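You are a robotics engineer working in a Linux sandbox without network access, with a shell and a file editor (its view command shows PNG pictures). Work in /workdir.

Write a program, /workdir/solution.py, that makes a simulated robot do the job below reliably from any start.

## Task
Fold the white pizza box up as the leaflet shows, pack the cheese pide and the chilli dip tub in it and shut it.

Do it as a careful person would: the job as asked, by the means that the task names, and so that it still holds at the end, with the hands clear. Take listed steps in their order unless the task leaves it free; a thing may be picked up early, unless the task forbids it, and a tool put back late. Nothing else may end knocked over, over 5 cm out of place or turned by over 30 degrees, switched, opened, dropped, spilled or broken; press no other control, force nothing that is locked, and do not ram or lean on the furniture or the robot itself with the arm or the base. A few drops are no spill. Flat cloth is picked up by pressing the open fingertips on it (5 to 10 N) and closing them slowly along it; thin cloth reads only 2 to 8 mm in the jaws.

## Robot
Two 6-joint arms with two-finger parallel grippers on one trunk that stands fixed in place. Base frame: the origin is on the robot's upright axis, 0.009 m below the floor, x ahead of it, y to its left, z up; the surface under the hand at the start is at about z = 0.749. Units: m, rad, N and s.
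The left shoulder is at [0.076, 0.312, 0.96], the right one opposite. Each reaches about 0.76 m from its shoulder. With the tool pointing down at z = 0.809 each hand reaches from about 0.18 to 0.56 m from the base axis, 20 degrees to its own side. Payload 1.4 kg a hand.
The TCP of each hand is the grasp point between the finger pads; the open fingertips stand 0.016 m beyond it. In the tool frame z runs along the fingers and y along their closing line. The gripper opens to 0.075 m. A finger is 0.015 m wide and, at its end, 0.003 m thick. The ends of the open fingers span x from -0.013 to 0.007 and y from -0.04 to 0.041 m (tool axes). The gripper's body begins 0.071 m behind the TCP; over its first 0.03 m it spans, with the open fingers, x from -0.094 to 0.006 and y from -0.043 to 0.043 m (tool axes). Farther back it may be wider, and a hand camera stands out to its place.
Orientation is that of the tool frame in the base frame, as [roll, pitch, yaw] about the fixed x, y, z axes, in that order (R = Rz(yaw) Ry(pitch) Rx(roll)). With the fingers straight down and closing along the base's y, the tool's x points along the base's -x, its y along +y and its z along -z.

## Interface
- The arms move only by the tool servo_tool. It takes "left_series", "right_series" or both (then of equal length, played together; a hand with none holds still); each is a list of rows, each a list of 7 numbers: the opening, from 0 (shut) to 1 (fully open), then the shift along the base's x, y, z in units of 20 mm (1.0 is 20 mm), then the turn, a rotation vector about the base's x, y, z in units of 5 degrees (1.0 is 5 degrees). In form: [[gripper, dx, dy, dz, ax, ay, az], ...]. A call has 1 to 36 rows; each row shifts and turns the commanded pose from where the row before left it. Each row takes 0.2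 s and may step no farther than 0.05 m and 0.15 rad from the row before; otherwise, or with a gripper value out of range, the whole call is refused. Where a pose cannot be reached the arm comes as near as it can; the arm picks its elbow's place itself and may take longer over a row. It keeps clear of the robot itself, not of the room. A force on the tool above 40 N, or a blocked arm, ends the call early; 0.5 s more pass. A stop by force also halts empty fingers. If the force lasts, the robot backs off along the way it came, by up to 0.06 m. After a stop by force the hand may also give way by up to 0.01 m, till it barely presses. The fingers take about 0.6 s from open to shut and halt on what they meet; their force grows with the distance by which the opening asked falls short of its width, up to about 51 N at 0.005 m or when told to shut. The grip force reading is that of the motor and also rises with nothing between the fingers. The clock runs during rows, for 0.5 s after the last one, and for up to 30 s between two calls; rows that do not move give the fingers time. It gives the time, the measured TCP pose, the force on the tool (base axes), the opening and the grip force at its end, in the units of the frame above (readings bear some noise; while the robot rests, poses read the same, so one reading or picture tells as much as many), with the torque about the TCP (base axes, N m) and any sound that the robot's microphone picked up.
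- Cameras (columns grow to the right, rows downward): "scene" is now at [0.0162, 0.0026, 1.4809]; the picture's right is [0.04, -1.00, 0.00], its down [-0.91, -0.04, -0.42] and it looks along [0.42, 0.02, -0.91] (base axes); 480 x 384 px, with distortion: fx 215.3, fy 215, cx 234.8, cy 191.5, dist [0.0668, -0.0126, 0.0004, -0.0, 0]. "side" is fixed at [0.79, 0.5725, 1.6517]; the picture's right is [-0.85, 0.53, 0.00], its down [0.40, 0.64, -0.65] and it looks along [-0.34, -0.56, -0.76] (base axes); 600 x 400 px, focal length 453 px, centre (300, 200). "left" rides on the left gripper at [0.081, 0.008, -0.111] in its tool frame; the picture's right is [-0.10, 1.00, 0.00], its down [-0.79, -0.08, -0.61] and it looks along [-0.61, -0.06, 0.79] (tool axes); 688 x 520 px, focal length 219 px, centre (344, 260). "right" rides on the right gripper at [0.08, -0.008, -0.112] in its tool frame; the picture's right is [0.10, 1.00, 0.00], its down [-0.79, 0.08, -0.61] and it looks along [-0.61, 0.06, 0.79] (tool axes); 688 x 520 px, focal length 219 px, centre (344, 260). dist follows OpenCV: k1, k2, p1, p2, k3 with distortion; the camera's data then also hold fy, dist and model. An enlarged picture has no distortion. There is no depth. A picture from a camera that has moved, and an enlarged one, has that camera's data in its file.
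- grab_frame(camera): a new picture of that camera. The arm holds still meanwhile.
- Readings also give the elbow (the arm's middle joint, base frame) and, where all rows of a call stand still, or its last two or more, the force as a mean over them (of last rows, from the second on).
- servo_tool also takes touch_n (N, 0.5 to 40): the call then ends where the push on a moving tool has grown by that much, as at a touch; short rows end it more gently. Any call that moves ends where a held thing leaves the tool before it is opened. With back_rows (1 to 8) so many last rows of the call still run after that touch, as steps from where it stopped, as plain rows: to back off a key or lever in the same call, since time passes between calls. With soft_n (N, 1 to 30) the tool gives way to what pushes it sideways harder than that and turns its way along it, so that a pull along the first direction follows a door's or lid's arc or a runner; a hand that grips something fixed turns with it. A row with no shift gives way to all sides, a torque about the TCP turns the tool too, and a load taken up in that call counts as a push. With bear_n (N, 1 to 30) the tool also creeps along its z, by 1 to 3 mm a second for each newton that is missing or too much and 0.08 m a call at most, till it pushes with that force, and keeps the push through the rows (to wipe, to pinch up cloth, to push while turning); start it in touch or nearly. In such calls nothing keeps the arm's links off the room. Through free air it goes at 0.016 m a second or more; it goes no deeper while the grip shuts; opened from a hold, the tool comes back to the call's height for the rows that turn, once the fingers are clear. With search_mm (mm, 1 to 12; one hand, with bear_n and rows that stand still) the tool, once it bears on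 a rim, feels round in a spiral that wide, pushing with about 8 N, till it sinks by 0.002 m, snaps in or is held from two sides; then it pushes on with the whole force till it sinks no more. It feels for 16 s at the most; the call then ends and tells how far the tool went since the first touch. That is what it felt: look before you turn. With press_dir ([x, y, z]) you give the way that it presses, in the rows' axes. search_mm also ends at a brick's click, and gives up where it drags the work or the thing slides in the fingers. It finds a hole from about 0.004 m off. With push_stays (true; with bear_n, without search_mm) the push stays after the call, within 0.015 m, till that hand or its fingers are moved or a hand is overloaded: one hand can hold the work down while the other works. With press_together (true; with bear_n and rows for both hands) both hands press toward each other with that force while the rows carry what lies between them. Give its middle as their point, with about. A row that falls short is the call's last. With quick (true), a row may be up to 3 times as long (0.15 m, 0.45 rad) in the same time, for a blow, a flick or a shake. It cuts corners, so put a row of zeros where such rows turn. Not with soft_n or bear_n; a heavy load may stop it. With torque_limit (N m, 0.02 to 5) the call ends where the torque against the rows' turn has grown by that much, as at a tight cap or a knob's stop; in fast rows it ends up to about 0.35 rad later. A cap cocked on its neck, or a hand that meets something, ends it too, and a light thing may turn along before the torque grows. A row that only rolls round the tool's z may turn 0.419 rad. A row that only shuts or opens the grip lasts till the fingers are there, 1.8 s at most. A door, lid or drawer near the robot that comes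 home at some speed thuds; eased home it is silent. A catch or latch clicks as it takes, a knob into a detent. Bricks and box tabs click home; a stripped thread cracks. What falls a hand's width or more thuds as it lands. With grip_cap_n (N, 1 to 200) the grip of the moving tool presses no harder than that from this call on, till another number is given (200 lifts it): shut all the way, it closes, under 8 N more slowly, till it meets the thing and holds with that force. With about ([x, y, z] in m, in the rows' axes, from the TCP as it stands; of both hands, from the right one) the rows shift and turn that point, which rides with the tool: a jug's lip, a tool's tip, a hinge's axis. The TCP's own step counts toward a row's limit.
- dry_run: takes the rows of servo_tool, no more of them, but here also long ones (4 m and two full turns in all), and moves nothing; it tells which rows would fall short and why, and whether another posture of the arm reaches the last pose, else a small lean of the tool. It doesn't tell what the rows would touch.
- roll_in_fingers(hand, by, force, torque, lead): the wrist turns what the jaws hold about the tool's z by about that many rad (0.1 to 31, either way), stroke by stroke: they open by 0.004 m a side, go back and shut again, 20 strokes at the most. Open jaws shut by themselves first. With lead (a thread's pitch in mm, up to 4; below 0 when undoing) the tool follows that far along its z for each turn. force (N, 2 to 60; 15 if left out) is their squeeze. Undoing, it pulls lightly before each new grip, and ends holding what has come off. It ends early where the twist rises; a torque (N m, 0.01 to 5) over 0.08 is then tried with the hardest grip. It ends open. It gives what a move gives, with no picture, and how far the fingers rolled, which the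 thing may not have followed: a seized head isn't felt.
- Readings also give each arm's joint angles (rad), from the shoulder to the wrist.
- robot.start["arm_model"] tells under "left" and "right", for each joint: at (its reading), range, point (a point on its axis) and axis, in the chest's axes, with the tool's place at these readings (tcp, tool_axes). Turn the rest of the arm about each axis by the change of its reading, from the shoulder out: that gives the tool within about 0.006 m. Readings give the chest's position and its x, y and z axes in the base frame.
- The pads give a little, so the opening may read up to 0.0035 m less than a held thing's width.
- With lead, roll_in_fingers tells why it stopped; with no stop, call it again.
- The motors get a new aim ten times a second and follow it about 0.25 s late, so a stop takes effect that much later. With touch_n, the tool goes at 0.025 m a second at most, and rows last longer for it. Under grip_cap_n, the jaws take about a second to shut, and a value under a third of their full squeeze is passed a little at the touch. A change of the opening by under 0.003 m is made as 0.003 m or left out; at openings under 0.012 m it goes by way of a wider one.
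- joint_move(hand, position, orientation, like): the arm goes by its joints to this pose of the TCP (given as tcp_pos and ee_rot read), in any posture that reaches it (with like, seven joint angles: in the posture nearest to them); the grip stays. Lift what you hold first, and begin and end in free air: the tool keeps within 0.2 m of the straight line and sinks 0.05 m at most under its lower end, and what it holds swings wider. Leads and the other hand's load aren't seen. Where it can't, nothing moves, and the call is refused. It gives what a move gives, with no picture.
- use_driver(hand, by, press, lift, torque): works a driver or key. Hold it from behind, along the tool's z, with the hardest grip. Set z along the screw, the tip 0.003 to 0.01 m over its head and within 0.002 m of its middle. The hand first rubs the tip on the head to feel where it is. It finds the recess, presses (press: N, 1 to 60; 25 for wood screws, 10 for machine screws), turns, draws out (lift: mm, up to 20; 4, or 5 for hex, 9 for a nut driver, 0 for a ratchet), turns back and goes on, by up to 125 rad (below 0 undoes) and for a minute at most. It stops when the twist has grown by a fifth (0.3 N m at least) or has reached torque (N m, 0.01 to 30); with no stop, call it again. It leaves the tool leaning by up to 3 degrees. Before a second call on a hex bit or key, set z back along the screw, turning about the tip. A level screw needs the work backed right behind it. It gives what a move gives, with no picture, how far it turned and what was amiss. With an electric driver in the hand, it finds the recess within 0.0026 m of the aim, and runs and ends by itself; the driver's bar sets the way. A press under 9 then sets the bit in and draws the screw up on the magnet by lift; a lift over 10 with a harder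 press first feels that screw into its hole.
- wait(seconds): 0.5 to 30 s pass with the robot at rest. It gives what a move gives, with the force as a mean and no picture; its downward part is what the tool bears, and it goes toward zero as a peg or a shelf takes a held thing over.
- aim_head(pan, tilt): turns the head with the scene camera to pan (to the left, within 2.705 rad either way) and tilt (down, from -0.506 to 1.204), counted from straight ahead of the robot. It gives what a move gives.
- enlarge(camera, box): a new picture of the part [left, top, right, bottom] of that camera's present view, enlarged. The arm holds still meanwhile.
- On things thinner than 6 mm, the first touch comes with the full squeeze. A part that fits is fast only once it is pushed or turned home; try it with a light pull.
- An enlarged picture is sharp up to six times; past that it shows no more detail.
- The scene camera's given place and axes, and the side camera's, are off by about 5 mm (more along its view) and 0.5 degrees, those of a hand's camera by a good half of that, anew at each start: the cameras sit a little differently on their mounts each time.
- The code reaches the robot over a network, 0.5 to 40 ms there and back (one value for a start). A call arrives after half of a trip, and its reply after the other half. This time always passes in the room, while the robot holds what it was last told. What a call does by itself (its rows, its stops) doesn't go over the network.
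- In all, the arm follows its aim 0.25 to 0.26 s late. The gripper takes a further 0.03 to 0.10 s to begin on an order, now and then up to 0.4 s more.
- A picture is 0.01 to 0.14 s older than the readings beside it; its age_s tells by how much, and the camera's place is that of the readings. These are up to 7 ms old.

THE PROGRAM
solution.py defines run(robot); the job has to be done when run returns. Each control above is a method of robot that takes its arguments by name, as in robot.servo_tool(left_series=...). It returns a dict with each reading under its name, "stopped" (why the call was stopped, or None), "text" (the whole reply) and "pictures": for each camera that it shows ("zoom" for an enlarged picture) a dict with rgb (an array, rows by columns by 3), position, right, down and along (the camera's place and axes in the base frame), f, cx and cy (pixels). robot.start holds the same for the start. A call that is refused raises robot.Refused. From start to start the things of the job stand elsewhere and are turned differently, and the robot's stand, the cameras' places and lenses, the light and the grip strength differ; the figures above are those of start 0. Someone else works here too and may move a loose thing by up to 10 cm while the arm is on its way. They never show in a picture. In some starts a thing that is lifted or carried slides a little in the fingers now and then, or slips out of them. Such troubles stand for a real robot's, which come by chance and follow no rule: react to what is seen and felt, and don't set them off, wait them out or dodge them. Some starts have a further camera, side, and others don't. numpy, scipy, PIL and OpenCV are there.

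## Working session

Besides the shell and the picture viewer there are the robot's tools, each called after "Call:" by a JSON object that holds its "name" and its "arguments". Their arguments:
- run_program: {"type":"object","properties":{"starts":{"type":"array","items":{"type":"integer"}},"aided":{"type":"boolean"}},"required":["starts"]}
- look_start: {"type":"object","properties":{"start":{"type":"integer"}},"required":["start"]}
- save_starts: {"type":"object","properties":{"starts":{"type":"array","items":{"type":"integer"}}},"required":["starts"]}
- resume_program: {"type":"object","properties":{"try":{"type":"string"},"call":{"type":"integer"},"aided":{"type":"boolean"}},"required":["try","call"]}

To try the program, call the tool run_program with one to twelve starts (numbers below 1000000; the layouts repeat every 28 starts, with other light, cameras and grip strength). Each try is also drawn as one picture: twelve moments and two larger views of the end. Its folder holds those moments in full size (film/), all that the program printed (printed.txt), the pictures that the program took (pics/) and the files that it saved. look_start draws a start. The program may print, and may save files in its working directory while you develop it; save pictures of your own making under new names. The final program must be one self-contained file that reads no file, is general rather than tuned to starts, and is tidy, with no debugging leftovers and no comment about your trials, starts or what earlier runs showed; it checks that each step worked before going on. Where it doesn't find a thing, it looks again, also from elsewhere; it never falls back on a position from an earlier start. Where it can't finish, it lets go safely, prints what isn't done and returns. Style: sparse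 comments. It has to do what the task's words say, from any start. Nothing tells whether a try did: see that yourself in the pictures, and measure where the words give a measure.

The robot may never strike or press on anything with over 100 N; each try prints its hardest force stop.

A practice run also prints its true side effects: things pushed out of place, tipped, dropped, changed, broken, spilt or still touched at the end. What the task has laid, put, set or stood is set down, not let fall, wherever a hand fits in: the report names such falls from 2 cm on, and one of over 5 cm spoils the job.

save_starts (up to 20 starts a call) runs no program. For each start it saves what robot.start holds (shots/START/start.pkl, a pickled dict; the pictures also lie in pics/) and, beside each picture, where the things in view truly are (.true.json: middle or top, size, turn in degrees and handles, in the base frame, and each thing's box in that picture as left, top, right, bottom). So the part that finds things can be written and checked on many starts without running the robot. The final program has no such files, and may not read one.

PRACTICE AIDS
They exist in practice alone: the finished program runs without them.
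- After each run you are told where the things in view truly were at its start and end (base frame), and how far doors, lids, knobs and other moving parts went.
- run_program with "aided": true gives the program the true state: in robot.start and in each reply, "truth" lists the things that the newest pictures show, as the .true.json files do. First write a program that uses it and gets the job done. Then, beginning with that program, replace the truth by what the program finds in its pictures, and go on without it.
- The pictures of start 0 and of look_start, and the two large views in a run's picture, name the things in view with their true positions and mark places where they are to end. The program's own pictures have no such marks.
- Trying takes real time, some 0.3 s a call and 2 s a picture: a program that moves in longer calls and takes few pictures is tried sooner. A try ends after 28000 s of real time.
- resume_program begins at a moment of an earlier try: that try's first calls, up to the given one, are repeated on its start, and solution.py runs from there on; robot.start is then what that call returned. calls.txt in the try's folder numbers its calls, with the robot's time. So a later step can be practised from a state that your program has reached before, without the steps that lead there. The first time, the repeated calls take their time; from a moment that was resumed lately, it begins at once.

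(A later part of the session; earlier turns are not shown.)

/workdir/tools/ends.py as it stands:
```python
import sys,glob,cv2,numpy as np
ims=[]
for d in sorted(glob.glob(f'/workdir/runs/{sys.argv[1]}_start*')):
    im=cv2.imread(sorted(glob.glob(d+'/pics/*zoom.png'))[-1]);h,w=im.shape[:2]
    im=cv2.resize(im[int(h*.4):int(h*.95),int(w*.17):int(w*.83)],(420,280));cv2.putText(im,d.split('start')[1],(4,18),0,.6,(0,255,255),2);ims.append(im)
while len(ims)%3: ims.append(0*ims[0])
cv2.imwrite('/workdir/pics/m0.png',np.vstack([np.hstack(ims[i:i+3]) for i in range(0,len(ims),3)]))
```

Call:
{"name": "run_program", "arguments": {"starts": [402,403,404,405,406,407,408,409,411,412,413,414]}}

```text
start 402: the program ran to its end; ended at 933 s after 418 calls; force stops 0; side effects: none; picture: runs/126_start402/film.png
truly, at the start (base frame, m): white pizza box middle [0.37, 0.034, 0.744], turned -97.0 degrees; cheese pide middle [0.373, 0.498, 0.76], turned 143.0 degrees; white pizza box inside top [0.371, 0.034, 0.746], turned -97.0 degrees; chilli dip tub middle [0.409, -0.217, 0.759], turned -159.0 degrees; white pizza box right side middle [0.352, -0.109, 0.744], turned to 0.0 degrees (shut 90.0, open 0.0); white pizza box right front ear middle [0.256, -0.097, 0.744], turned to -0.0 degrees (shut 90.0, open 0.0); white pizza box right back ear middle [0.445, -0.12, 0.744], turned to 0.0 degrees (shut 90.0, open 0.0); white pizza box front wall middle [0.276, 0.045, 0.744], turned to -0.0 degrees (shut 90.0, open 0.0); white pizza box wall top middle [0.25, 0.049, 0.744], turned to -0.0 degrees (shut 90.0, open 0.0); white pizza box inner wall middle [0.225, 0.052, 0.744], turned to 0.0 degrees (shut 90.0, open 0.0); white pizza box back wall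 middle [0.463, 0.022, 0.744], turned to -0.0 degrees (shut 90.0, open 0.0); white pizza box right lid wing middle [0.538, -0.122, 0.744], turned to 0.0 degrees (shut 90.0, open 0.0); pide board middle [0.373, 0.498, 0.746], turned 55.0 degrees; white pizza box lid middle [0.552, 0.012, 0.744], turned to 0.0 degrees (shut 90.0, open 0.0); white pizza box left side middle [0.387, 0.177, 0.744], turned to 0.0 degrees (shut 90.0, open 0.0); white pizza box left front ear middle [0.291, 0.189, 0.744], turned to -0.0 degrees (shut 90.0, open 0.0)
truly, at the end (base frame, m): white pizza box middle [0.385, -0.006, 0.744], turned -93.0 degrees; cheese pide middle [0.377, 0.004, 0.757], turned 79.0 degrees; white pizza box inside top [0.387, -0.006, 0.746], turned -93.0 degrees; chilli dip tub middle [0.407, -0.08, 0.762], turned -141.0 degrees; pide board middle [0.373, 0.498, 0.746], turned 55.0 degrees
truly, parts that move: white pizza box right side turns from 90 (shut) to 0 (open) degrees: 0 at the start, 0 to 146.9 on the way, 89.7 at the end; white pizza box right front ear turns from 90 (shut) to 0 (open) degrees: -0 at the start, -29 to 153 on the way, 89.6 at the end; white pizza box right back ear turns from 90 (shut) to 0 (open) degrees: 0 at the start, -28.9 to 147.9 on the way, 89.4 at the end; white pizza box front wall turns from 90 (shut) to 0 (open) degrees: -0 at the start, -0 to 91.4 on the way, 89.3 at the end; white pizza box wall top turns from 90 (shut) to 0 (open) degrees: -0 at the start, -0 to 97.5 on the way, 87.7 at the end; white pizza box inner wall turns from 90 (shut) to 0 (open) degrees: 0 at the start, 0 to 109.2 on the way, 91.3 at the end; white pizza box back wall turns from 90 (shut) to 0 (open) degrees: -0 at the start, -0.8 to 90.5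 on the way, 88.2 at the end; white pizza box right lid wing turns from 90 (shut) to 0 (open) degrees: 0 at the start, 0 to 148.5 on the way, 88.2 at the end
The box is folded, packed and shut.

start 403: the program ran to its end; ended at 1045 s after 459 calls; force stops 0; side effects: none; picture: runs/126_start403/film.png
truly, at the start (base frame, m): white pizza box middle [0.381, -0.014, 0.735], turned -75.0 degrees; cheese pide middle [0.431, 0.243, 0.75], turned 15.0 degrees; white pizza box inside top [0.382, -0.013, 0.736], turned -75.0 degrees; chilli dip tub middle [0.248, -0.237, 0.749], turned -171.0 degrees; white pizza box inner wall middle [0.24, -0.05, 0.735], turned to -0.0 degrees (shut 90.0, open 0.0); white pizza box wall top middle [0.264, -0.044, 0.735], turned to -0.0 degrees (shut 90.0, open 0.0); white pizza box front wall middle [0.289, -0.037, 0.735], turned to -0.0 degrees (shut 90.0, open 0.0); white pizza box right front ear middle [0.323, -0.177, 0.735], turned to -0.0 degrees (shut 90.0, open 0.0); white pizza box right side middle [0.417, -0.153, 0.735], turned to 0.0 degrees (shut 90.0, open 0.0); white pizza box left front ear middle [0.251, 0.101, 0.735], turned to -0.0 degrees (shut 90.0, open 0.0); white pizza box left side middle [0.344, 0.126, 0.735], turned to 0.0 degrees (shut 90.0, open 0.0); white pizza box back wall middle [0.472, 0.01, 0.735], turned to -0.0 degrees (shut 90.0, open 0.0); white pizza box right back ear middle [0.507, -0.129, 0.735], turned to 0.0 degrees (shut 90.0, open 0.0); pide board middle [0.431, 0.243, 0.736], turned -73.0 degrees; white pizza box left back ear middle [0.435, 0.149, 0.735], turned to 0.0 degrees (shut 90.0, open 0.0); white pizza box lid middle [0.558, 0.032, 0.735],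 turned to -0.0 degrees (shut 90.0, open 0.0)
truly, at the end (base frame, m): white pizza box middle [0.374, -0.002, 0.735], turned -92.0 degrees; cheese pide middle [0.372, 0.008, 0.747], turned -100.0 degrees; white pizza box inside top [0.376, -0.002, 0.736], turned -92.0 degrees; chilli dip tub middle [0.404, -0.075, 0.752], turned -125.0 degrees; pide board middle [0.431, 0.243, 0.736], turned -73.0 degrees
truly, parts that move: white pizza box inner wall turns from 90 (shut) to 0 (open) degrees: -0 at the start, -0 to 110.3 on the way, 91.6 at the end; white pizza box wall top turns from 90 (shut) to 0 (open) degrees: -0 at the start, -0 to 94.9 on the way, 87.5 at the end; white pizza box front wall turns from 90 (shut) to 0 (open) degrees: -0 at the start, -0 to 91.4 on the way, 89.3 at the end; white pizza box right front ear turns from 90 (shut) to 0 (open) degrees: -0 at the start, -31.5 to 157.7 on the way, 89.6 at the end; white pizza box right side turns from 90 (shut) to 0 (open) degrees: 0 at the start, 0 to 147.4 on the way, 90.1 at the end; white pizza box left front ear turns from 90 (shut) to 0 (open) degrees: -0 at the start, -27.9 to 152.9 on the way, 89.6 at the end; white pizza box left side turns from 90 (shut) to 0 (open) degrees: 0 at the start, 0 to 146.4 on the way, 89.6 at the end; white pizza box back wall turns from 90 (shut) to 0 (open) degrees: -0 at the start, -0.9 to 90.6 on the way, 88.5 at the end
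The box is folded, packed and shut.

start 404: the program ran to its end; ended at 990 s after 433 calls; force stops 0; side effects: none; picture: runs/126_start404/film.png
truly, at the start (base frame, m): white pizza box middle [0.321, 0.065, 0.746], turned -123.0 degrees; cheese pide middle [0.357, 0.358, 0.762], turned 1.0 degrees; white pizza box inside top [0.323, 0.064, 0.748], turned -123.0 degrees; chilli dip tub middle [0.396, -0.276, 0.761], turned 99.0 degrees; white pizza box right back ear middle [0.32, -0.107, 0.746], turned to 0.0 degrees (shut 90.0, open 0.0); white pizza box right side middle [0.242, -0.056, 0.746], turned to 0.0 degrees (shut 90.0, open 0.0); white pizza box right lid wing middle [0.403, -0.15, 0.746], turned to 0.0 degrees (shut 90.0, open 0.0); white pizza box back wall middle [0.4, 0.013, 0.746], turned to -0.0 degrees (shut 90.0, open 0.0); white pizza box front wall middle [0.243, 0.117, 0.746], turned to -0.0 degrees (shut 90.0, open 0.0); white pizza box wall top middle [0.221, 0.131, 0.746], turned to -0.0 degrees (shut 90.0, open 0.0); white pizza box left front ear middle [0.32, 0.238, 0.746], turned to -0.0 degrees (shut 90.0, open 0.0); white pizza box inner wall middle [0.2, 0.145, 0.746], turned to -0.0 degrees (shut 90.0, open 0.0); white pizza box left side middle [0.401, 0.185, 0.746], turned to 0.0 degrees (shut 90.0, open 0.0); white pizza box lid middle [0.474, -0.036, 0.746], turned to -0.0 degrees (shut 90.0, open 0.0); white pizza box right front ear middle [0.161, -0.002, 0.746], turned to -0.0 degrees (shut 90.0, open 0.0); white pizza box left back ear middle [0.479, 0.133, 0.746], turned to 0.0 degrees (shut 90.0, open 0.0)
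truly, at the end (base frame, m): white pizza box middle [0.385, 0.005, 0.746], turned -93.0 degrees; cheese pide middle [0.382, 0.015, 0.759], turned -100.0 degrees; white pizza box inside top [0.387, 0.005, 0.748], turned -93.0 degrees; chilli dip tub middle [0.415, -0.066, 0.764], turned 116.0 degrees; pide board middle [0.357, 0.358, 0.748], turned -87.0 degrees
truly, parts that move: white pizza box right back ear turns from 90 (shut) to 0 (open) degrees: 0 at the start, -28.2 to 153.7 on the way, 89.4 at the end; white pizza box right side turns from 90 (shut) to 0 (open) degrees: 0 at the start, 0 to 146.7 on the way, 90.2 at the end; white pizza box right lid wing turns from 90 (shut) to 0 (open) degrees: 0 at the start, 0 to 148.4 on the way, 88.1 at the end; white pizza box back wall turns from 90 (shut) to 0 (open) degrees: -0 at the start, -0.9 to 89.3 on the way, 87.4 at the end; white pizza box front wall turns from 90 (shut) to 0 (open) degrees: -0 at the start, -0 to 91.1 on the way, 89.3 at the end; white pizza box wall top turns from 90 (shut) to 0 (open) degrees: -0 at the start, -0 to 97.9 on the way, 90.7 at the end; white pizza box left front ear turns from 90 (shut) to 0 (open) degrees: -0 at the start, -28.5 to 152.3 on the way, 89.6 at the end; white pizza box inner wall turns from 90 (shut) to 0 (open) degrees: -0 at the start, -0 to 108.9 on the way, 88.4 at the end
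The box is folded, packed and shut.

start 405: the program ran to its end; ended at 1042 s after 455 calls; force stops 0; side effects: none; picture: runs/126_start405/film.png
truly, at the start (base frame, m): white pizza box middle [0.422, 0.026, 0.74], turned -95.0 degrees; cheese pide middle [0.441, 0.344, 0.756], turned 36.0 degrees; white pizza box inside top [0.423, 0.026, 0.742], turned -95.0 degrees; chilli dip tub middle [0.448, -0.213, 0.755], turned -39.0 degrees; pide board middle [0.441, 0.344, 0.742], turned -52.0 degrees; white pizza box left front ear middle [0.338, 0.178, 0.74], turned to -0.0 degrees (shut 90.0, open 0.0); white pizza box right side middle [0.408, -0.118, 0.74], turned to 0.0 degrees (shut 90.0, open 0.0); white pizza box right front ear middle [0.312, -0.109, 0.74], turned to -0.0 degrees (shut 90.0, open 0.0)
truly, at the end (base frame, m): white pizza box middle [0.381, -0.012, 0.74], turned -92.0 degrees; cheese pide middle [0.375, 0.003, 0.753], turned -103.0 degrees; white pizza box inside top [0.383, -0.012, 0.742], turned -92.0 degrees; chilli dip tub middle [0.411, -0.082, 0.758], turned 20.0 degrees; pide board middle [0.441, 0.345, 0.742], turned -52.0 degrees
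truly, parts that move: white pizza box left front ear turns from 90 (shut) to 0 (open) degrees: -0 at the start, -32.6 to 153.1 on the way, 89.6 at the end; white pizza box right side turns from 90 (shut) to 0 (open) degrees: 0 at the start, 0 to 158.8 on the way, 89.6 at the end; white pizza box right front ear turns from 90 (shut) to 0 (open) degrees: -0 at the start, -72.5 to 158.4 on the way, 89.6 at the end; white pizza box left side turns from 90 (shut) to 0 (open) degrees: 0 at the start, 0 to 147.6 on the way, 89.7 at the end; white pizza box front wall turns from 90 (shut) to 0 (open) degrees: -0 at the start, -0 to 91.3 on the way, 89.4 at the end; white pizza box wall top turns from 90 (shut) to 0 (open) degrees: -0 at the start, -0 to 91.1 on the way, 85.4 at the end; white pizza box left back ear turns from 90 (shut) to 0 (open) degrees: 0 at the start, -32.5 to 153 on the way, 89.9 at the end; white pizza box inner wall turns from 90 (shut) to 0 (open) degrees: -0 at the start, -0 to 108.5 on the way, 93.6 at the end
The box is folded, packed and shut.

start 406: the program ran to its end; ended at 1048 s after 470 calls; force stops 0; side effects: none; picture: runs/126_start406/film.png
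truly, at the start (base frame, m): white pizza box middle [0.499, 0.091, 0.747], turned 115.0 degrees; cheese pide middle [0.469, 0.42, 0.762], turned -165.0 degrees; white pizza box inside top [0.498, 0.09, 0.748], turned 115.0 degrees; chilli dip tub middle [0.342, -0.26, 0.761], turned -60.0 degrees; white pizza box right back ear middle [0.353, 0.18, 0.747], turned to 0.0 degrees (shut 90.0, open 0.0); white pizza box right side middle [0.438, 0.221, 0.747], turned to 0.0 degrees (shut 90.0, open 0.0); white pizza box right lid wing middle [0.274, 0.132, 0.747], turned to 0.0 degrees (shut 90.0, open 0.0); white pizza box lid flap middle [0.257, -0.024, 0.747], turned to 0.0 degrees (shut 90.0, open 0.0); white pizza box back wall middle [0.414, 0.05, 0.747], turned to -0.0 degrees (shut 90.0, open 0.0); white pizza box right front ear middle [0.525, 0.262, 0.747], turned to -0.0 degrees (shut 90.0, open 0.0); white pizza box lid middle [0.334, 0.012, 0.747], turned to 0.0 degrees (shut 90.0, open 0.0); white pizza box left lid wing middle [0.389, -0.11, 0.747], turned to 0.0 degrees (shut 90.0, open 0.0); white pizza box front wall middle [0.585, 0.131, 0.747], turned to -0.0 degrees (shut 90.0, open 0.0); pide board middle [0.469, 0.42, 0.748], turned 107.0 degrees; white pizza box wall top middle [0.608, 0.142, 0.747], turned to -0.0 degrees (shut 90.0, open 0.0); white pizza box left back ear middle [0.477, -0.079, 0.747], turned to 0.0 degrees (shut 90.0, open 0.0)
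truly, at the end (base frame, m): white pizza box middle [0.364, -0.001, 0.747], turned -92.0 degrees; cheese pide middle [0.354, 0.008, 0.759], turned 79.0 degrees; white pizza box inside top [0.366, -0.001, 0.748], turned -92.0 degrees; chilli dip tub middle [0.389, -0.072, 0.764], turned -39.0 degrees; pide board middle [0.469, 0.419, 0.748], turned 107.0 degrees
truly, parts that move: white pizza box right back ear turns from 90 (shut) to 0 (open) degrees: 0 at the start, -27.9 to 147.7 on the way, 89.4 at the end; white pizza box right side turns from 90 (shut) to 0 (open) degrees: 0 at the start, 0 to 146.3 on the way, 90.1 at the end; white pizza box right lid wing turns from 90 (shut) to 0 (open) degrees: 0 at the start, 0 to 149.1 on the way, 88.5 at the end; white pizza box lid flap turns from 90 (shut) to 0 (open) degrees: 0 at the start, -14.2 to 128.4 on the way, 84.9 at the end; white pizza box back wall turns from 90 (shut) to 0 (open) degrees: -0 at the start, -1 to 90.5 on the way, 88.4 at the end; white pizza box right front ear turns from 90 (shut) to 0 (open) degrees: -0 at the start, -27.9 to 153.3 on the way, 89.6 at the end; white pizza box lid turns from 90 (shut) to 0 (open) degrees: 0 at the start, -0.5 to 94.7 on the way, 94.7 at the end; white pizza box left lid wing turns from 90 (shut) to 0 (open) degrees: 0 at the start, 0 to 148.8 on the way, 88.7 at the end
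The box is folded, packed and shut.

start 407: the program ran to its end; ended at 983 s after 435 calls; force stops 0; side effects: none; picture: runs/126_start407/film.png
truly, at the start (base frame, m): white pizza box middle [0.379, -0.096, 0.734], turned -96.0 degrees; cheese pide middle [0.403, 0.286, 0.75], turned -130.0 degrees; white pizza box inside top [0.381, -0.096, 0.736], turned -96.0 degrees; chilli dip tub middle [0.488, -0.338, 0.749], turned 66.0 degrees; white pizza box left front ear middle [0.297, 0.057, 0.734], turned to -0.0 degrees (shut 90.0, open 0.0); white pizza box left side middle [0.394, 0.048, 0.734], turned to 0.0 degrees (shut 90.0, open 0.0); white pizza box left back ear middle [0.487, 0.038, 0.734], turned to 0.0 degrees (shut 90.0, open 0.0); white pizza box front wall middle [0.286, -0.087, 0.734], turned to -0.0 degrees (shut 90.0, open 0.0); white pizza box wall top middle [0.26, -0.084, 0.734], turned to -0.0 degrees (shut 90.0, open 0.0); white pizza box inner wall middle [0.235, -0.081, 0.734], turned to -0.0 degrees (shut 90.0, open 0.0); pide board middle [0.403, 0.286, 0.736], turned 142.0 degrees; white pizza box back wall middle [0.473, -0.105, 0.734], turned to -0.0 degrees (shut 90.0, open 0.0); white pizza box left lid wing middle [0.578, 0.019, 0.734], turned to 0.0 degrees (shut 90.0, open 0.0); white pizza box right front ear middle [0.269, -0.23, 0.734], turned to -0.0 degrees (shut 90.0, open 0.0); white pizza box lid middle [0.562, -0.114, 0.734], turned to -0.0 degrees (shut 90.0, open 0.0); white pizza box right side middle [0.365, -0.239, 0.734], turned to 0.0 degrees (shut 90.0, open 0.0)
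truly, at the end (base frame, m): white pizza box middle [0.37, -0.004, 0.734], turned -93.0 degrees; cheese pide middle [0.366, 0.006, 0.747], turned 81.0 degrees; white pizza box inside top [0.372, -0.004, 0.736], turned -93.0 degrees; chilli dip tub middle [0.4, -0.076, 0.752], turned 82.0 degrees; pide board middle [0.403, 0.286, 0.736], turned 142.0 degrees
truly, parts that move: white pizza box left front ear turns from 90 (shut) to 0 (open) degrees: -0 at the start, -27.9 to 153.6 on the way, 89.6 at the end; white pizza box left side turns from 90 (shut) to 0 (open) degrees: 0 at the start, 0 to 146.6 on the way, 90.4 at the end; white pizza box left back ear turns from 90 (shut) to 0 (open) degrees: 0 at the start, -27.9 to 147.2 on the way, 86.4 at the end; white pizza box front wall turns from 90 (shut) to 0 (open) degrees: -0 at the start, -0 to 91.3 on the way, 89.3 at the end; white pizza box wall top turns from 90 (shut) to 0 (open) degrees: -0 at the start, -0 to 97.5 on the way, 87.3 at the end; white pizza box inner wall turns from 90 (shut) to 0 (open) degrees: -0 at the start, -0 to 109.2 on the way, 91.8 at the end; white pizza box back wall turns from 90 (shut) to 0 (open) degrees: -0 at the start, -0.8 to 90.6 on the way, 87.3 at the end; white pizza box left lid wing turns from 90 (shut) to 0 (open) degrees: 0 at the start, 0 to 149.1 on the way, 88.8 at the end
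The box is folded, packed and shut.

start 408: the program ran to its end; ended at 1206 s after 550 calls; force stops 0; side effects: none; picture: runs/126_start408/film.png
truly, at the start (base frame, m): white pizza box middle [0.383, 0.071, 0.738], turned 105.0 degrees; cheese pide middle [0.424, 0.549, 0.754], turned -39.0 degrees; white pizza box inside top [0.381, 0.071, 0.74], turned 105.0 degrees; chilli dip tub middle [0.374, -0.157, 0.753], turned -125.0 degrees; white pizza box back wall middle [0.292, 0.047, 0.738], turned to -0.0 degrees (shut 90.0, open 0.0); white pizza box lid middle [0.206, 0.024, 0.738], turned to -0.0 degrees (shut 90.0, open 0.0); white pizza box left lid wing middle [0.238, -0.106, 0.738], turned to 0.0 degrees (shut 90.0, open 0.0); white pizza box left back ear middle [0.329, -0.092, 0.738], turned to 0.0 degrees (shut 90.0, open 0.0); white pizza box lid flap middle [0.124, 0.002, 0.738], turned to -0.0 degrees (shut 90.0, open 0.0); white pizza box left side middle [0.42, -0.068, 0.738], turned to 0.0 degrees (shut 90.0, open 0.0); white pizza box right lid wing middle [0.169, 0.153, 0.738], turned to 0.0 degrees (shut 90.0, open 0.0); white pizza box right back ear middle [0.256, 0.186, 0.738], turned to 0.0 degrees (shut 90.0, open 0.0); white pizza box right side middle [0.346, 0.21, 0.738], turned to 0.0 degrees (shut 90.0, open 0.0); white pizza box front wall middle [0.474, 0.095, 0.738], turned to -0.0 degrees (shut 90.0, open 0.0); white pizza box left front ear middle [0.514, -0.043, 0.738], turned to -0.0 degrees (shut 90.0, open 0.0); white pizza box right front ear middle [0.44, 0.235, 0.738], turned to 0.0 degrees (shut 90.0, open 0.0)
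truly, at the end (base frame, m): white pizza box middle [0.376, -0.002, 0.738], turned -95.0 degrees; cheese pide middle [0.368, 0.009, 0.751], turned -104.0 degrees; white pizza box inside top [0.378, -0.003, 0.74], turned -95.0 degrees; chilli dip tub middle [0.399, -0.076, 0.756], turned -138.0 degrees; pide board middle [0.424, 0.549, 0.74], turned -127.0 degrees
truly, parts that move: white pizza box back wall turns from 90 (shut) to 0 (open) degrees: -0 at the start, -0.9 to 90.5 on the way, 88.5 at the end; white pizza box lid turns from 90 (shut) to 0 (open) degrees: -0 at the start, -0.7 to 94.3 on the way, 94.3 at the end; white pizza box left lid wing turns from 90 (shut) to 0 (open) degrees: 0 at the start, 0 to 147.9 on the way, 88.1 at the end; white pizza box left back ear turns from 90 (shut) to 0 (open) degrees: 0 at the start, -68.3 to 147.3 on the way, 86.4 at the end; white pizza box lid flap turns from 90 (shut) to 0 (open) degrees: -0 at the start, -17 to 126.4 on the way, 85.3 at the end; white pizza box left side turns from 90 (shut) to 0 (open) degrees: 0 at the start, 0 to 157.7 on the way, 90.1 at the end; white pizza box right lid wing turns from 90 (shut) to 0 (open) degrees: 0 at the start, 0 to 147.1 on the way, 87.6 at the end; white pizza box right back ear turns from 90 (shut) to 0 (open) degrees: 0 at the start, -27.7 to 151.5 on the way, 89.4 at the end
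Trouble (fold the left side): the arm stopped short: out of reach
The box is folded, packed and shut.

start 409: the program ran to its end; ended at 979 s after 432 calls; force stops 0; side effects: none; picture: runs/126_start409/film.png
truly, at the start (base frame, m): white pizza box middle [0.427, -0.083, 0.733], turned -63.0 degrees; cheese pide middle [0.558, 0.336, 0.749], turned -56.0 degrees; white pizza box inside top [0.429, -0.082, 0.735], turned -63.0 degrees; chilli dip tub middle [0.545, -0.308, 0.748], turned 168.0 degrees; white pizza box right front ear middle [0.407, -0.255, 0.733], turned to -0.0 degrees (shut 90.0, open 0.0); pide board middle [0.558, 0.336, 0.735], turned -144.0 degrees; white pizza box inner wall middle [0.298, -0.149, 0.733], turned to 0.0 degrees (shut 90.0, open 0.0); white pizza box wall top middle [0.32, -0.138, 0.733], turned to -0.0 degrees (shut 90.0, open 0.0); white pizza box right side middle [0.493, -0.211, 0.733], turned to 0.0 degrees (shut 90.0, open 0.0); white pizza box front wall middle [0.343, -0.126, 0.733], turned to -0.0 degrees (shut 90.0, open 0.0)
truly, at the end (base frame, m): white pizza box middle [0.373, 0.001, 0.733], turned -92.0 degrees; cheese pide middle [0.371, 0.008, 0.746], turned -100.0 degrees; white pizza box inside top [0.375, 0.001, 0.735], turned -92.0 degrees; chilli dip tub middle [0.403, -0.071, 0.751], turned -175.0 degrees
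truly, parts that move: white pizza box right front ear turns from 90 (shut) to 0 (open) degrees: -0 at the start, -28.1 to 153.1 on the way, 89.6 at the end; white pizza box inner wall turns from 90 (shut) to 0 (open) degrees: 0 at the start, 0 to 110.4 on the way, 91.1 at the end; white pizza box wall top turns from 90 (shut) to 0 (open) degrees: -0 at the start, -0 to 97.9 on the way, 87.9 at the end; white pizza box right side turns from 90 (shut) to 0 (open) degrees: 0 at the start, 0 to 146.6 on the way, 89.8 at the end; white pizza box front wall turns from 90 (shut) to 0 (open) degrees: -0 at the start, -0 to 90.8 on the way, 89.3 at the end; white pizza box left side turns from 90 (shut) to 0 (open) degrees: 0 at the start, 0 to 145.4 on the way, 90 at the end; white pizza box left back ear turns from 90 (shut) to 0 (open) degrees: 0 at the start, -26.2 to 153.2 on the way, 89.5 at the end; white pizza box left front ear turns from 90 (shut) to 0 (open) degrees: -0 at the start, -26.2 to 152.9 on the way, 89.6 at the end
The box is folded, packed and shut.

start 411: the program ran to its end; ended at 994 s after 435 calls; force stops 0; side effects: none; picture: runs/126_start411/film.png
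truly, at the start (base frame, m): white pizza box middle [0.42, 0.006, 0.747], turned -110.0 degrees; cheese pide middle [0.479, 0.305, 0.762], turned -33.0 degrees; white pizza box inside top [0.422, 0.005, 0.748], turned -110.0 degrees; chilli dip tub middle [0.444, -0.301, 0.761], turned -154.0 degrees; white pizza box right side middle [0.372, -0.13, 0.747], turned to 0.0 degrees (shut 90.0, open 0.0); white pizza box right back ear middle [0.46, -0.161, 0.747], turned to 0.0 degrees (shut 90.0, open 0.0); white pizza box right front ear middle [0.281, -0.097, 0.747], turned to -0.0 degrees (shut 90.0, open 0.0); white pizza box right lid wing middle [0.551, -0.183, 0.747], turned to 0.0 degrees (shut 90.0, open 0.0); white pizza box front wall middle [0.331, 0.037, 0.747], turned to -0.0 degrees (shut 90.0, open 0.0); white pizza box back wall middle [0.509, -0.026, 0.747], turned to -0.0 degrees (shut 90.0, open 0.0); white pizza box wall top middle [0.307, 0.046, 0.747], turned to -0.0 degrees (shut 90.0, open 0.0); white pizza box inner wall middle [0.283, 0.055, 0.747], turned to -0.0 degrees (shut 90.0, open 0.0); white pizza box lid middle [0.593, -0.056, 0.747], turned to -0.0 degrees (shut 90.0, open 0.0); pide board middle [0.479, 0.305, 0.748], turned -121.0 degrees; white pizza box lid flap middle [0.673, -0.084, 0.747], turned to 0.0 degrees (shut 90.0, open 0.0); white pizza box left side middle [0.469, 0.142, 0.747], turned to 0.0 degrees (shut 90.0, open 0.0)
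truly, at the end (base frame, m): white pizza box middle [0.384, -0.008, 0.747], turned -92.0 degrees; cheese pide middle [0.382, -0.002, 0.759], turned -98.0 degrees; white pizza box inside top [0.385, -0.009, 0.748], turned -92.0 degrees; chilli dip tub middle [0.414, -0.083, 0.764], turned -136.0 degrees; pide board middle [0.479, 0.305, 0.748], turned -121.0 degrees
truly, parts that move: white pizza box right side turns from 90 (shut) to 0 (open) degrees: 0 at the start, 0 to 146.6 on the way, 90 at the end; white pizza box right back ear turns from 90 (shut) to 0 (open) degrees: 0 at the start, -28 to 153.7 on the way, 89.4 at the end; white pizza box right front ear turns from 90 (shut) to 0 (open) degrees: -0 at the start, -28.1 to 152.1 on the way, 89.6 at the end; white pizza box right lid wing turns from 90 (shut) to 0 (open) degrees: 0 at the start, 0 to 147.6 on the way, 87.7 at the end; white pizza box front wall turns from 90 (shut) to 0 (open) degrees: -0 at the start, -0 to 91.4 on the way, 89.3 at the end; white pizza box back wall turns from 90 (shut) to 0 (open) degrees: -0 at the start, -1 to 90.4 on the way, 87.4 at the end; white pizza box wall top turns from 90 (shut) to 0 (open) degrees: -0 at the start, -0 to 97.7 on the way, 88.7 at the end; white pizza box inner wall turns from 90 (shut) to 0 (open) degrees: -0 at the start, -0 to 109.2 on the way, 90.4 at the end
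The box is folded, packed and shut.

start 412: the program ran to its end; ended at 1140 s after 494 calls; force stops 0; side effects: none; picture: runs/126_start412/film.png
truly, at the start (base frame, m): white pizza box middle [0.525, 0.017, 0.743], turned 71.0 degrees; cheese pide middle [0.669, 0.385, 0.758], turned 71.0 degrees; white pizza box inside top [0.523, 0.017, 0.744], turned 71.0 degrees; chilli dip tub middle [0.523, -0.296, 0.757], turned 176.0 degrees; white pizza box right lid wing middle [0.394, 0.205, 0.743], turned to 0.0 degrees (shut 90.0, open 0.0); pide board middle [0.669, 0.385, 0.744], turned -17.0 degrees; white pizza box left back ear middle [0.389, -0.088, 0.743], turned to 0.0 degrees (shut 90.0, open 0.0)
truly, at the end (base frame, m): white pizza box middle [0.385, -0.003, 0.743], turned -92.0 degrees; cheese pide middle [0.379, 0.004, 0.755], turned -98.0 degrees; white pizza box inside top [0.387, -0.003, 0.744], turned -92.0 degrees; chilli dip tub middle [0.416, -0.074, 0.76], turned -165.0 degrees
truly, parts that move: white pizza box right lid wing turns from 90 (shut) to 0 (open) degrees: 0 at the start, 0 to 150 on the way, 89 at the end; white pizza box left back ear turns from 90 (shut) to 0 (open) degrees: 0 at the start, -71 to 147.7 on the way, 87.1 at the end; white pizza box lid turns from 90 (shut) to 0 (open) degrees: 0 at the start, -0.6 to 95.5 on the way, 95.5 at the end; white pizza box back wall turns from 90 (shut) to 0 (open) degrees: -0 at the start, -0.9 to 90.5 on the way, 87.4 at the end; white pizza box right back ear turns from 90 (shut) to 0 (open) degrees: 0 at the start, -61.2 to 152.9 on the way, 89.4 at the end; white pizza box lid flap turns from 90 (shut) to 0 (open) degrees: 0 at the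 start, -17 to 127.4 on the way, 84.1 at the end; white pizza box right side turns from 90 (shut) to 0 (open) degrees: 0 at the start, 0 to 155.7 on the way, 90 at the end; white pizza box left lid wing turns from 90 (shut) to 0 (open) degrees: 0 at the start, 0 to 146.7 on the way, 87.9 at the end
Trouble (pack the pide): the pide is not in the fingers
The box is folded, packed and shut.

start 413: the program ran to its end; ended at 975 s after 436 calls; force stops 0; side effects: none; picture: runs/126_start413/film.png
truly, at the start (base frame, m): white pizza box middle [0.422, -0.096, 0.738], turned -102.0 degrees; cheese pide middle [0.508, 0.236, 0.753], turned 167.0 degrees; white pizza box inside top [0.424, -0.097, 0.739], turned -102.0 degrees; chilli dip tub middle [0.372, -0.317, 0.752], turned -107.0 degrees; white pizza box left front ear middle [0.359, 0.065, 0.738], turned to -0.0 degrees (shut 90.0, open 0.0); white pizza box left side middle [0.453, 0.044, 0.738], turned to 0.0 degrees (shut 90.0, open 0.0); white pizza box wall top middle [0.305, -0.07, 0.738], turned to -0.0 degrees (shut 90.0, open 0.0); white pizza box inner wall middle [0.28, -0.065, 0.738], turned to -0.0 degrees (shut 90.0, open 0.0); white pizza box front wall middle [0.33, -0.076, 0.738], turned to -0.0 degrees (shut 90.0, open 0.0); white pizza box right front ear middle [0.297, -0.216, 0.738], turned to -0.0 degrees (shut 90.0, open 0.0); white pizza box right side middle [0.391, -0.237, 0.738], turned to 0.0 degrees (shut 90.0, open 0.0); white pizza box left back ear middle [0.545, 0.024, 0.738], turned to 0.0 degrees (shut 90.0, open 0.0); pide board middle [0.508, 0.236, 0.739], turned 79.0 degrees; white pizza box right back ear middle [0.483, -0.257, 0.738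], turned to 0.0 degrees (shut 90.0, open 0.0); white pizza box back wall middle [0.514, -0.117, 0.738], turned to -0.0 degrees (shut 90.0, open 0.0); white pizza box left lid wing middle [0.633, -0.006, 0.738], turned to 0.0 degrees (shut 90.0, open 0.0)
truly, at the end (base frame, m): white pizza box middle [0.376, -0.006, 0.738], turned -93.0 degrees; cheese pide middle [0.372, 0.003, 0.75], turned 81.0 degrees; white pizza box inside top [0.377, -0.006, 0.739], turned -93.0 degrees; chilli dip tub middle [0.405, -0.077, 0.755], turned -89.0 degrees
truly, parts that move: white pizza box left front ear turns from 90 (shut) to 0 (open) degrees: -0 at the start, -27.6 to 153.3 on the way, 89.6 at the end; white pizza box left side turns from 90 (shut) to 0 (open) degrees: 0 at the start, 0 to 145.9 on the way, 91 at the end; white pizza box wall top turns from 90 (shut) to 0 (open) degrees: -0 at the start, -0 to 97.6 on the way, 86.4 at the end; white pizza box inner wall turns from 90 (shut) to 0 (open) degrees: -0 at the start, -0 to 108.9 on the way, 92.7 at the end; white pizza box front wall turns from 90 (shut) to 0 (open) degrees: -0 at the start, -0 to 91 on the way, 89.4 at the end; white pizza box right front ear turns from 90 (shut) to 0 (open) degrees: -0 at the start, -27.9 to 153.4 on the way, 89.6 at the end; white pizza box right side turns from 90 (shut) to 0 (open) degrees: 0 at the start, 0 to 146.6 on the way, 89.6 at the end; white pizza box left back ear turns from 90 (shut) to 0 (open) degrees: 0 at the start, -27.6 to 147.9 on the way, 86.8 at the end
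The box is folded, packed and shut.

start 414: the program ran to its end; ended at 1065 s after 481 calls; force stops 0; side effects: none; picture: runs/126_start414/film.png
truly, at the start (base frame, m): white pizza box middle [0.436, -0.026, 0.735], turned -110.0 degrees; cheese pide middle [0.458, 0.376, 0.751], turned -125.0 degrees; white pizza box inside top [0.438, -0.027, 0.737], turned -110.0 degrees; chilli dip tub middle [0.398, -0.251, 0.75], turned -40.0 degrees; white pizza box left front ear middle [0.393, 0.142, 0.735], turned to -0.0 degrees (shut 90.0, open 0.0); white pizza box right front ear middle [0.297, -0.13, 0.735], turned to -0.0 degrees (shut 90.0, open 0.0); white pizza box right side middle [0.388, -0.162, 0.735], turned to 0.0 degrees (shut 90.0, open 0.0); white pizza box front wall middle [0.347, 0.005, 0.735], turned to -0.0 degrees (shut 90.0, open 0.0); white pizza box wall top middle [0.323, 0.014, 0.735], turned to -0.0 degrees (shut 90.0, open 0.0); white pizza box inner wall middle [0.299, 0.022, 0.735], turned to -0.0 degrees (shut 90.0, open 0.0); white pizza box left side middle [0.484, 0.11, 0.735], turned to 0.0 degrees (shut 90.0, open 0.0); white pizza box right back ear middle [0.476, -0.193, 0.735], turned to 0.0 degrees (shut 90.0, open 0.0); white pizza box back wall middle [0.525, -0.058, 0.735], turned to -0.0 degrees (shut 90.0, open 0.0); white pizza box left back ear middle [0.573, 0.078, 0.735], turned to 0.0 degrees (shut 90.0, open 0.0); pide board middle [0.458, 0.376, 0.737], turned 147.0 degrees; white pizza box right lid wing middle [0.567, -0.215, 0.735], turned to 0.0 degrees (shut 90.0, open 0.0)
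truly, at the end (base frame, m): white pizza box middle [0.38, 0.008, 0.735], turned -91.0 degrees; cheese pide middle [0.371, 0.022, 0.748], turned 79.0 degrees; white pizza box inside top [0.381, 0.007, 0.737], turned -91.0 degrees; chilli dip tub middle [0.406, -0.065, 0.753], turned 11.0 degrees; pide board middle [0.457, 0.377, 0.737], turned 147.0 degrees
truly, parts that move: white pizza box left front ear turns from 90 (shut) to 0 (open) degrees: -0 at the start, -24.6 to 152.7 on the way, 89.6 at the end; white pizza box right front ear turns from 90 (shut) to 0 (open) degrees: -0 at the start, -27.9 to 152.7 on the way, 89.6 at the end; white pizza box right side turns from 90 (shut) to 0 (open) degrees: 0 at the start, 0 to 146.6 on the way, 89.6 at the end; white pizza box front wall turns from 90 (shut) to 0 (open) degrees: -0 at the start, -0 to 91.5 on the way, 89.4 at the end; white pizza box wall top turns from 90 (shut) to 0 (open) degrees: -0 at the start, -0 to 96.7 on the way, 85.1 at the end; white pizza box inner wall turns from 90 (shut) to 0 (open) degrees: -0 at the start, -0 to 110.4 on the way, 94 at the end; white pizza box left side turns from 90 (shut) to 0 (open) degrees: 0 at the start, 0 to 144.9 on the way, 90.1 at the end; white pizza box right back ear turns from 90 (shut) to 0 (open) degrees: 0 at the start, -27.9 to 152.1 on the way, 89.4 at the end
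Trouble (pack the tub): the tub is not in the fingers
The box is folded, packed and shut.
```

```bash
cd /workdir; python3 tools/ends.py 126; python3 - <<'E'
import glob,cv2,numpy as np
rows=[]
for s in (412,414):
    F=[f for f in sorted(glob.glob(f'runs/126_start{s}/pics/*.png')) if 'scene' not in f]
    F=F[-24:-8] if s==412 else F[-15:-3]
    ims=[]
    for f in F:
        im=cv2.resize(cv2.imread(f),(300,230));cv2.putText(im,f'{s} '+f.split('/')[-1],(4,18),0,.55,(0,255,255),2);ims.append(im)
    rows+=ims
cv2.imwrite('pics/m1.png',np.vstack([np.hstack(rows[i:i+4]) for i in range(0,len(rows),4)]))
E
cmp solution.py runs/126_start414/solution.py && echo same; grep -n 'open(\|import \|print(\|#' solution.py
```

```text
same
2:import re
3:from collections import namedtuple
4:from contextlib import suppress
5:from itertools import product
7:import cv2
8:import numpy as np
9:from scipy.optimize import least_squares
10:from scipy.spatial import cKDTree
11:from scipy.spatial.transform import Rotation
94:    # Errors: joint zeros, joint sag per N m, shoulder mount, camera mount.
1844:                print("Trouble (%s): %s" % (task, trouble))
1933:        print("Not done, from this step on: %s (%s)." % (job.task, trouble))
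1935:        print("The box is folded, packed and shut.")
```

View /workdir/pics/m0.png

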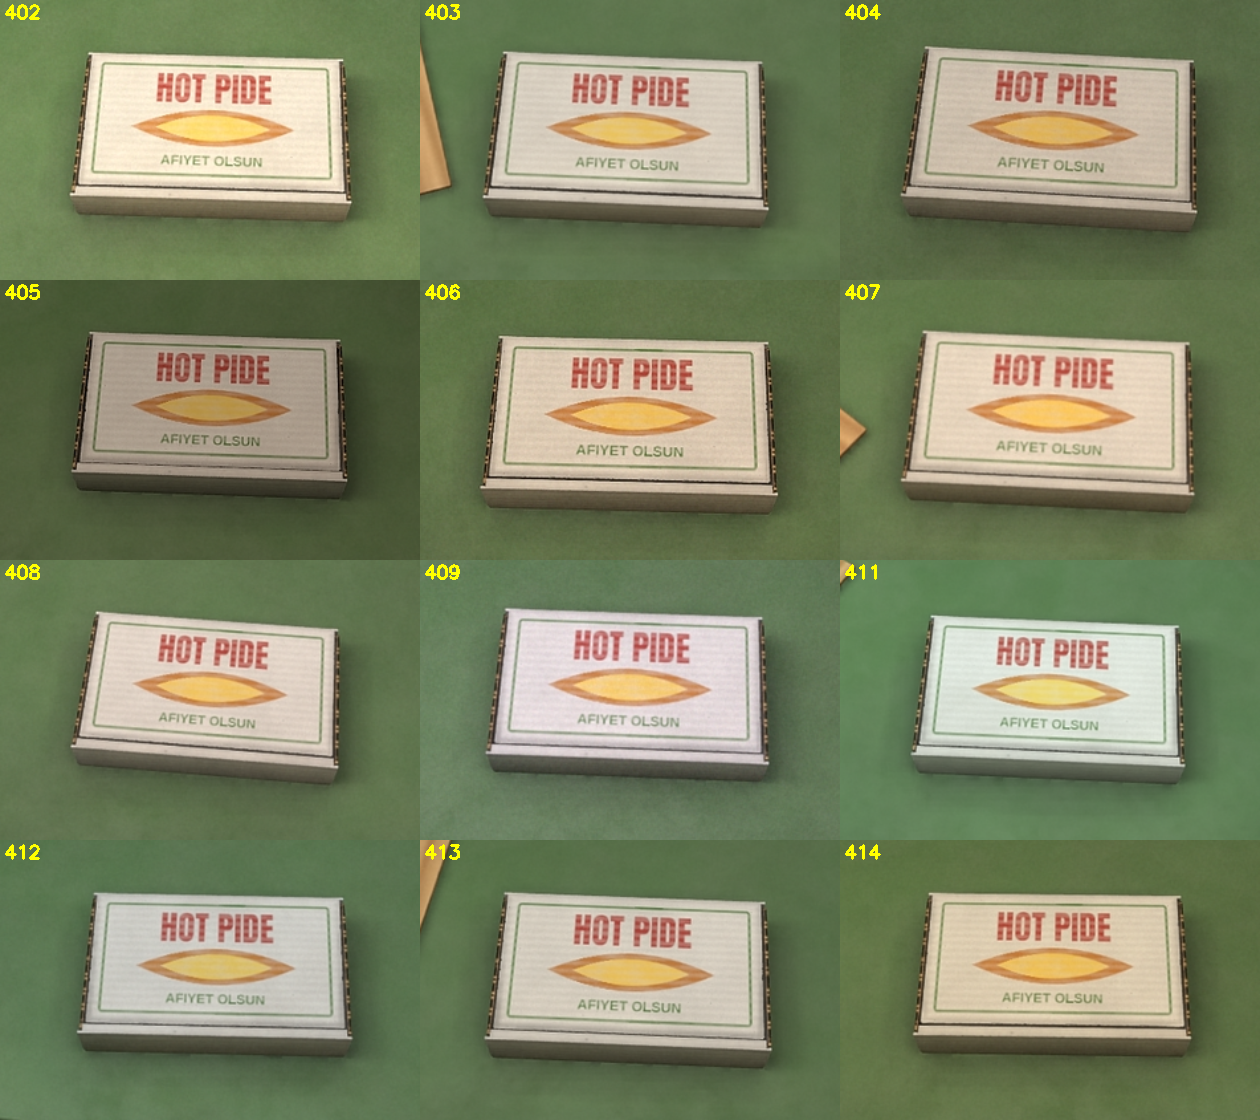

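View /workdir/pics/m1.png

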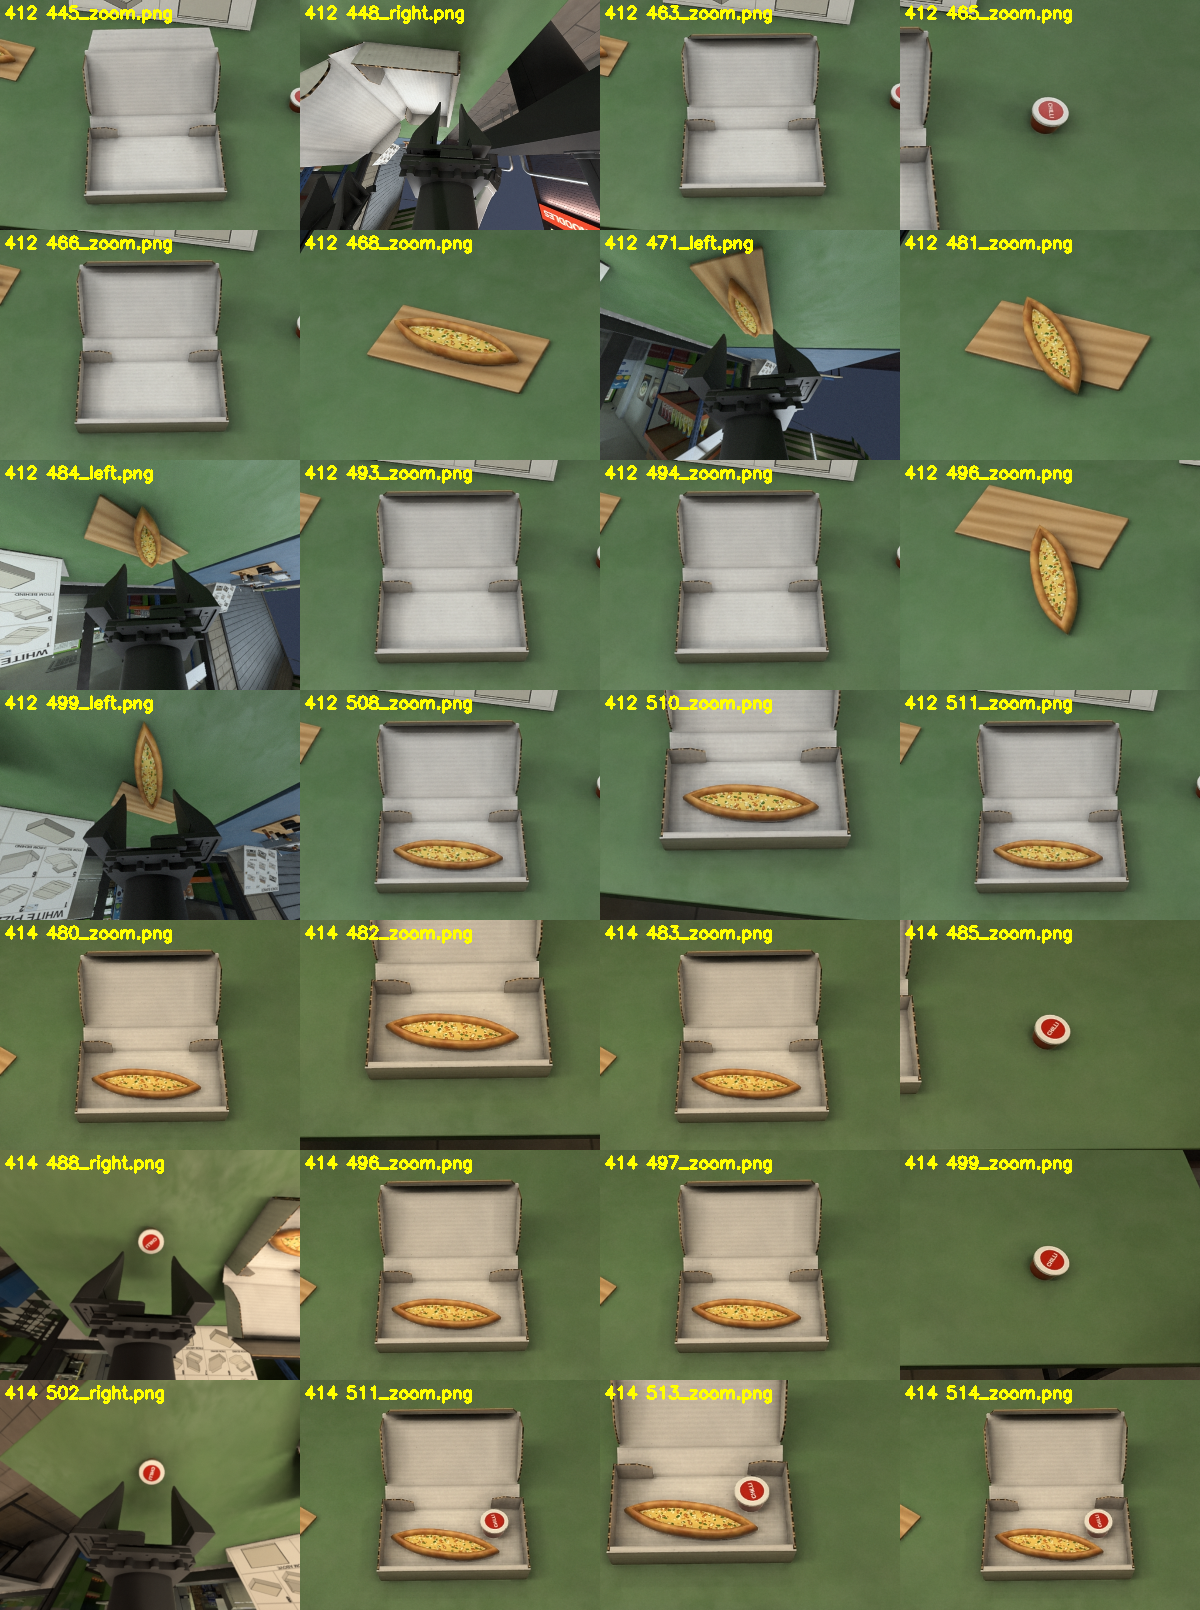

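```bash
cd /workdir; cmp solution.py runs/126_start414/solution.py && echo same; python3 -m py_compile solution.py && echo ok; echo 412; tail -72 runs/126_start412/calls.txt | head -18 | cut -c1-150; echo 414; tail -52 runs/126_start414/calls.txt | head -18 | cut -c1-150
```

```text
same
ok
412
423 985.2 s wait
424 986.1 s servo_tool
425 988.5 s servo_tool
426 990.0 s servo_tool
427 992.5 s servo_tool
428 997.0 s servo_tool
429 997.0 s grab_frame
430 997.5 s enlarge
431 1002.5 s servo_tool
432 1003.5 s wait
433 1003.5 s grab_frame
434 1006.5 s servo_tool
435 1009.1 s servo_tool
436 1011.1 s wait
437 1012.0 s servo_tool
438 1015.7 s servo_tool
439 1020.7 s servo_tool
440 1022.6 s servo_tool
414
430 963.5 s enlarge
431 963.9 s grab_frame
432 964.4 s enlarge
433 965.1 s enlarge
434 965.5 s grab_frame
435 965.6 s enlarge
436 969.1 s servo_tool
437 970.1 s wait
438 970.1 s grab_frame
439 972.4 s servo_tool
440 976.1 s servo_tool
441 978.1 s wait
442 979.0 s servo_tool
443 981.0 s servo_tool
444 981.9 s servo_tool
445 985.0 s servo_tool
446 985.0 s enlarge
447 985.4 s enlarge
```

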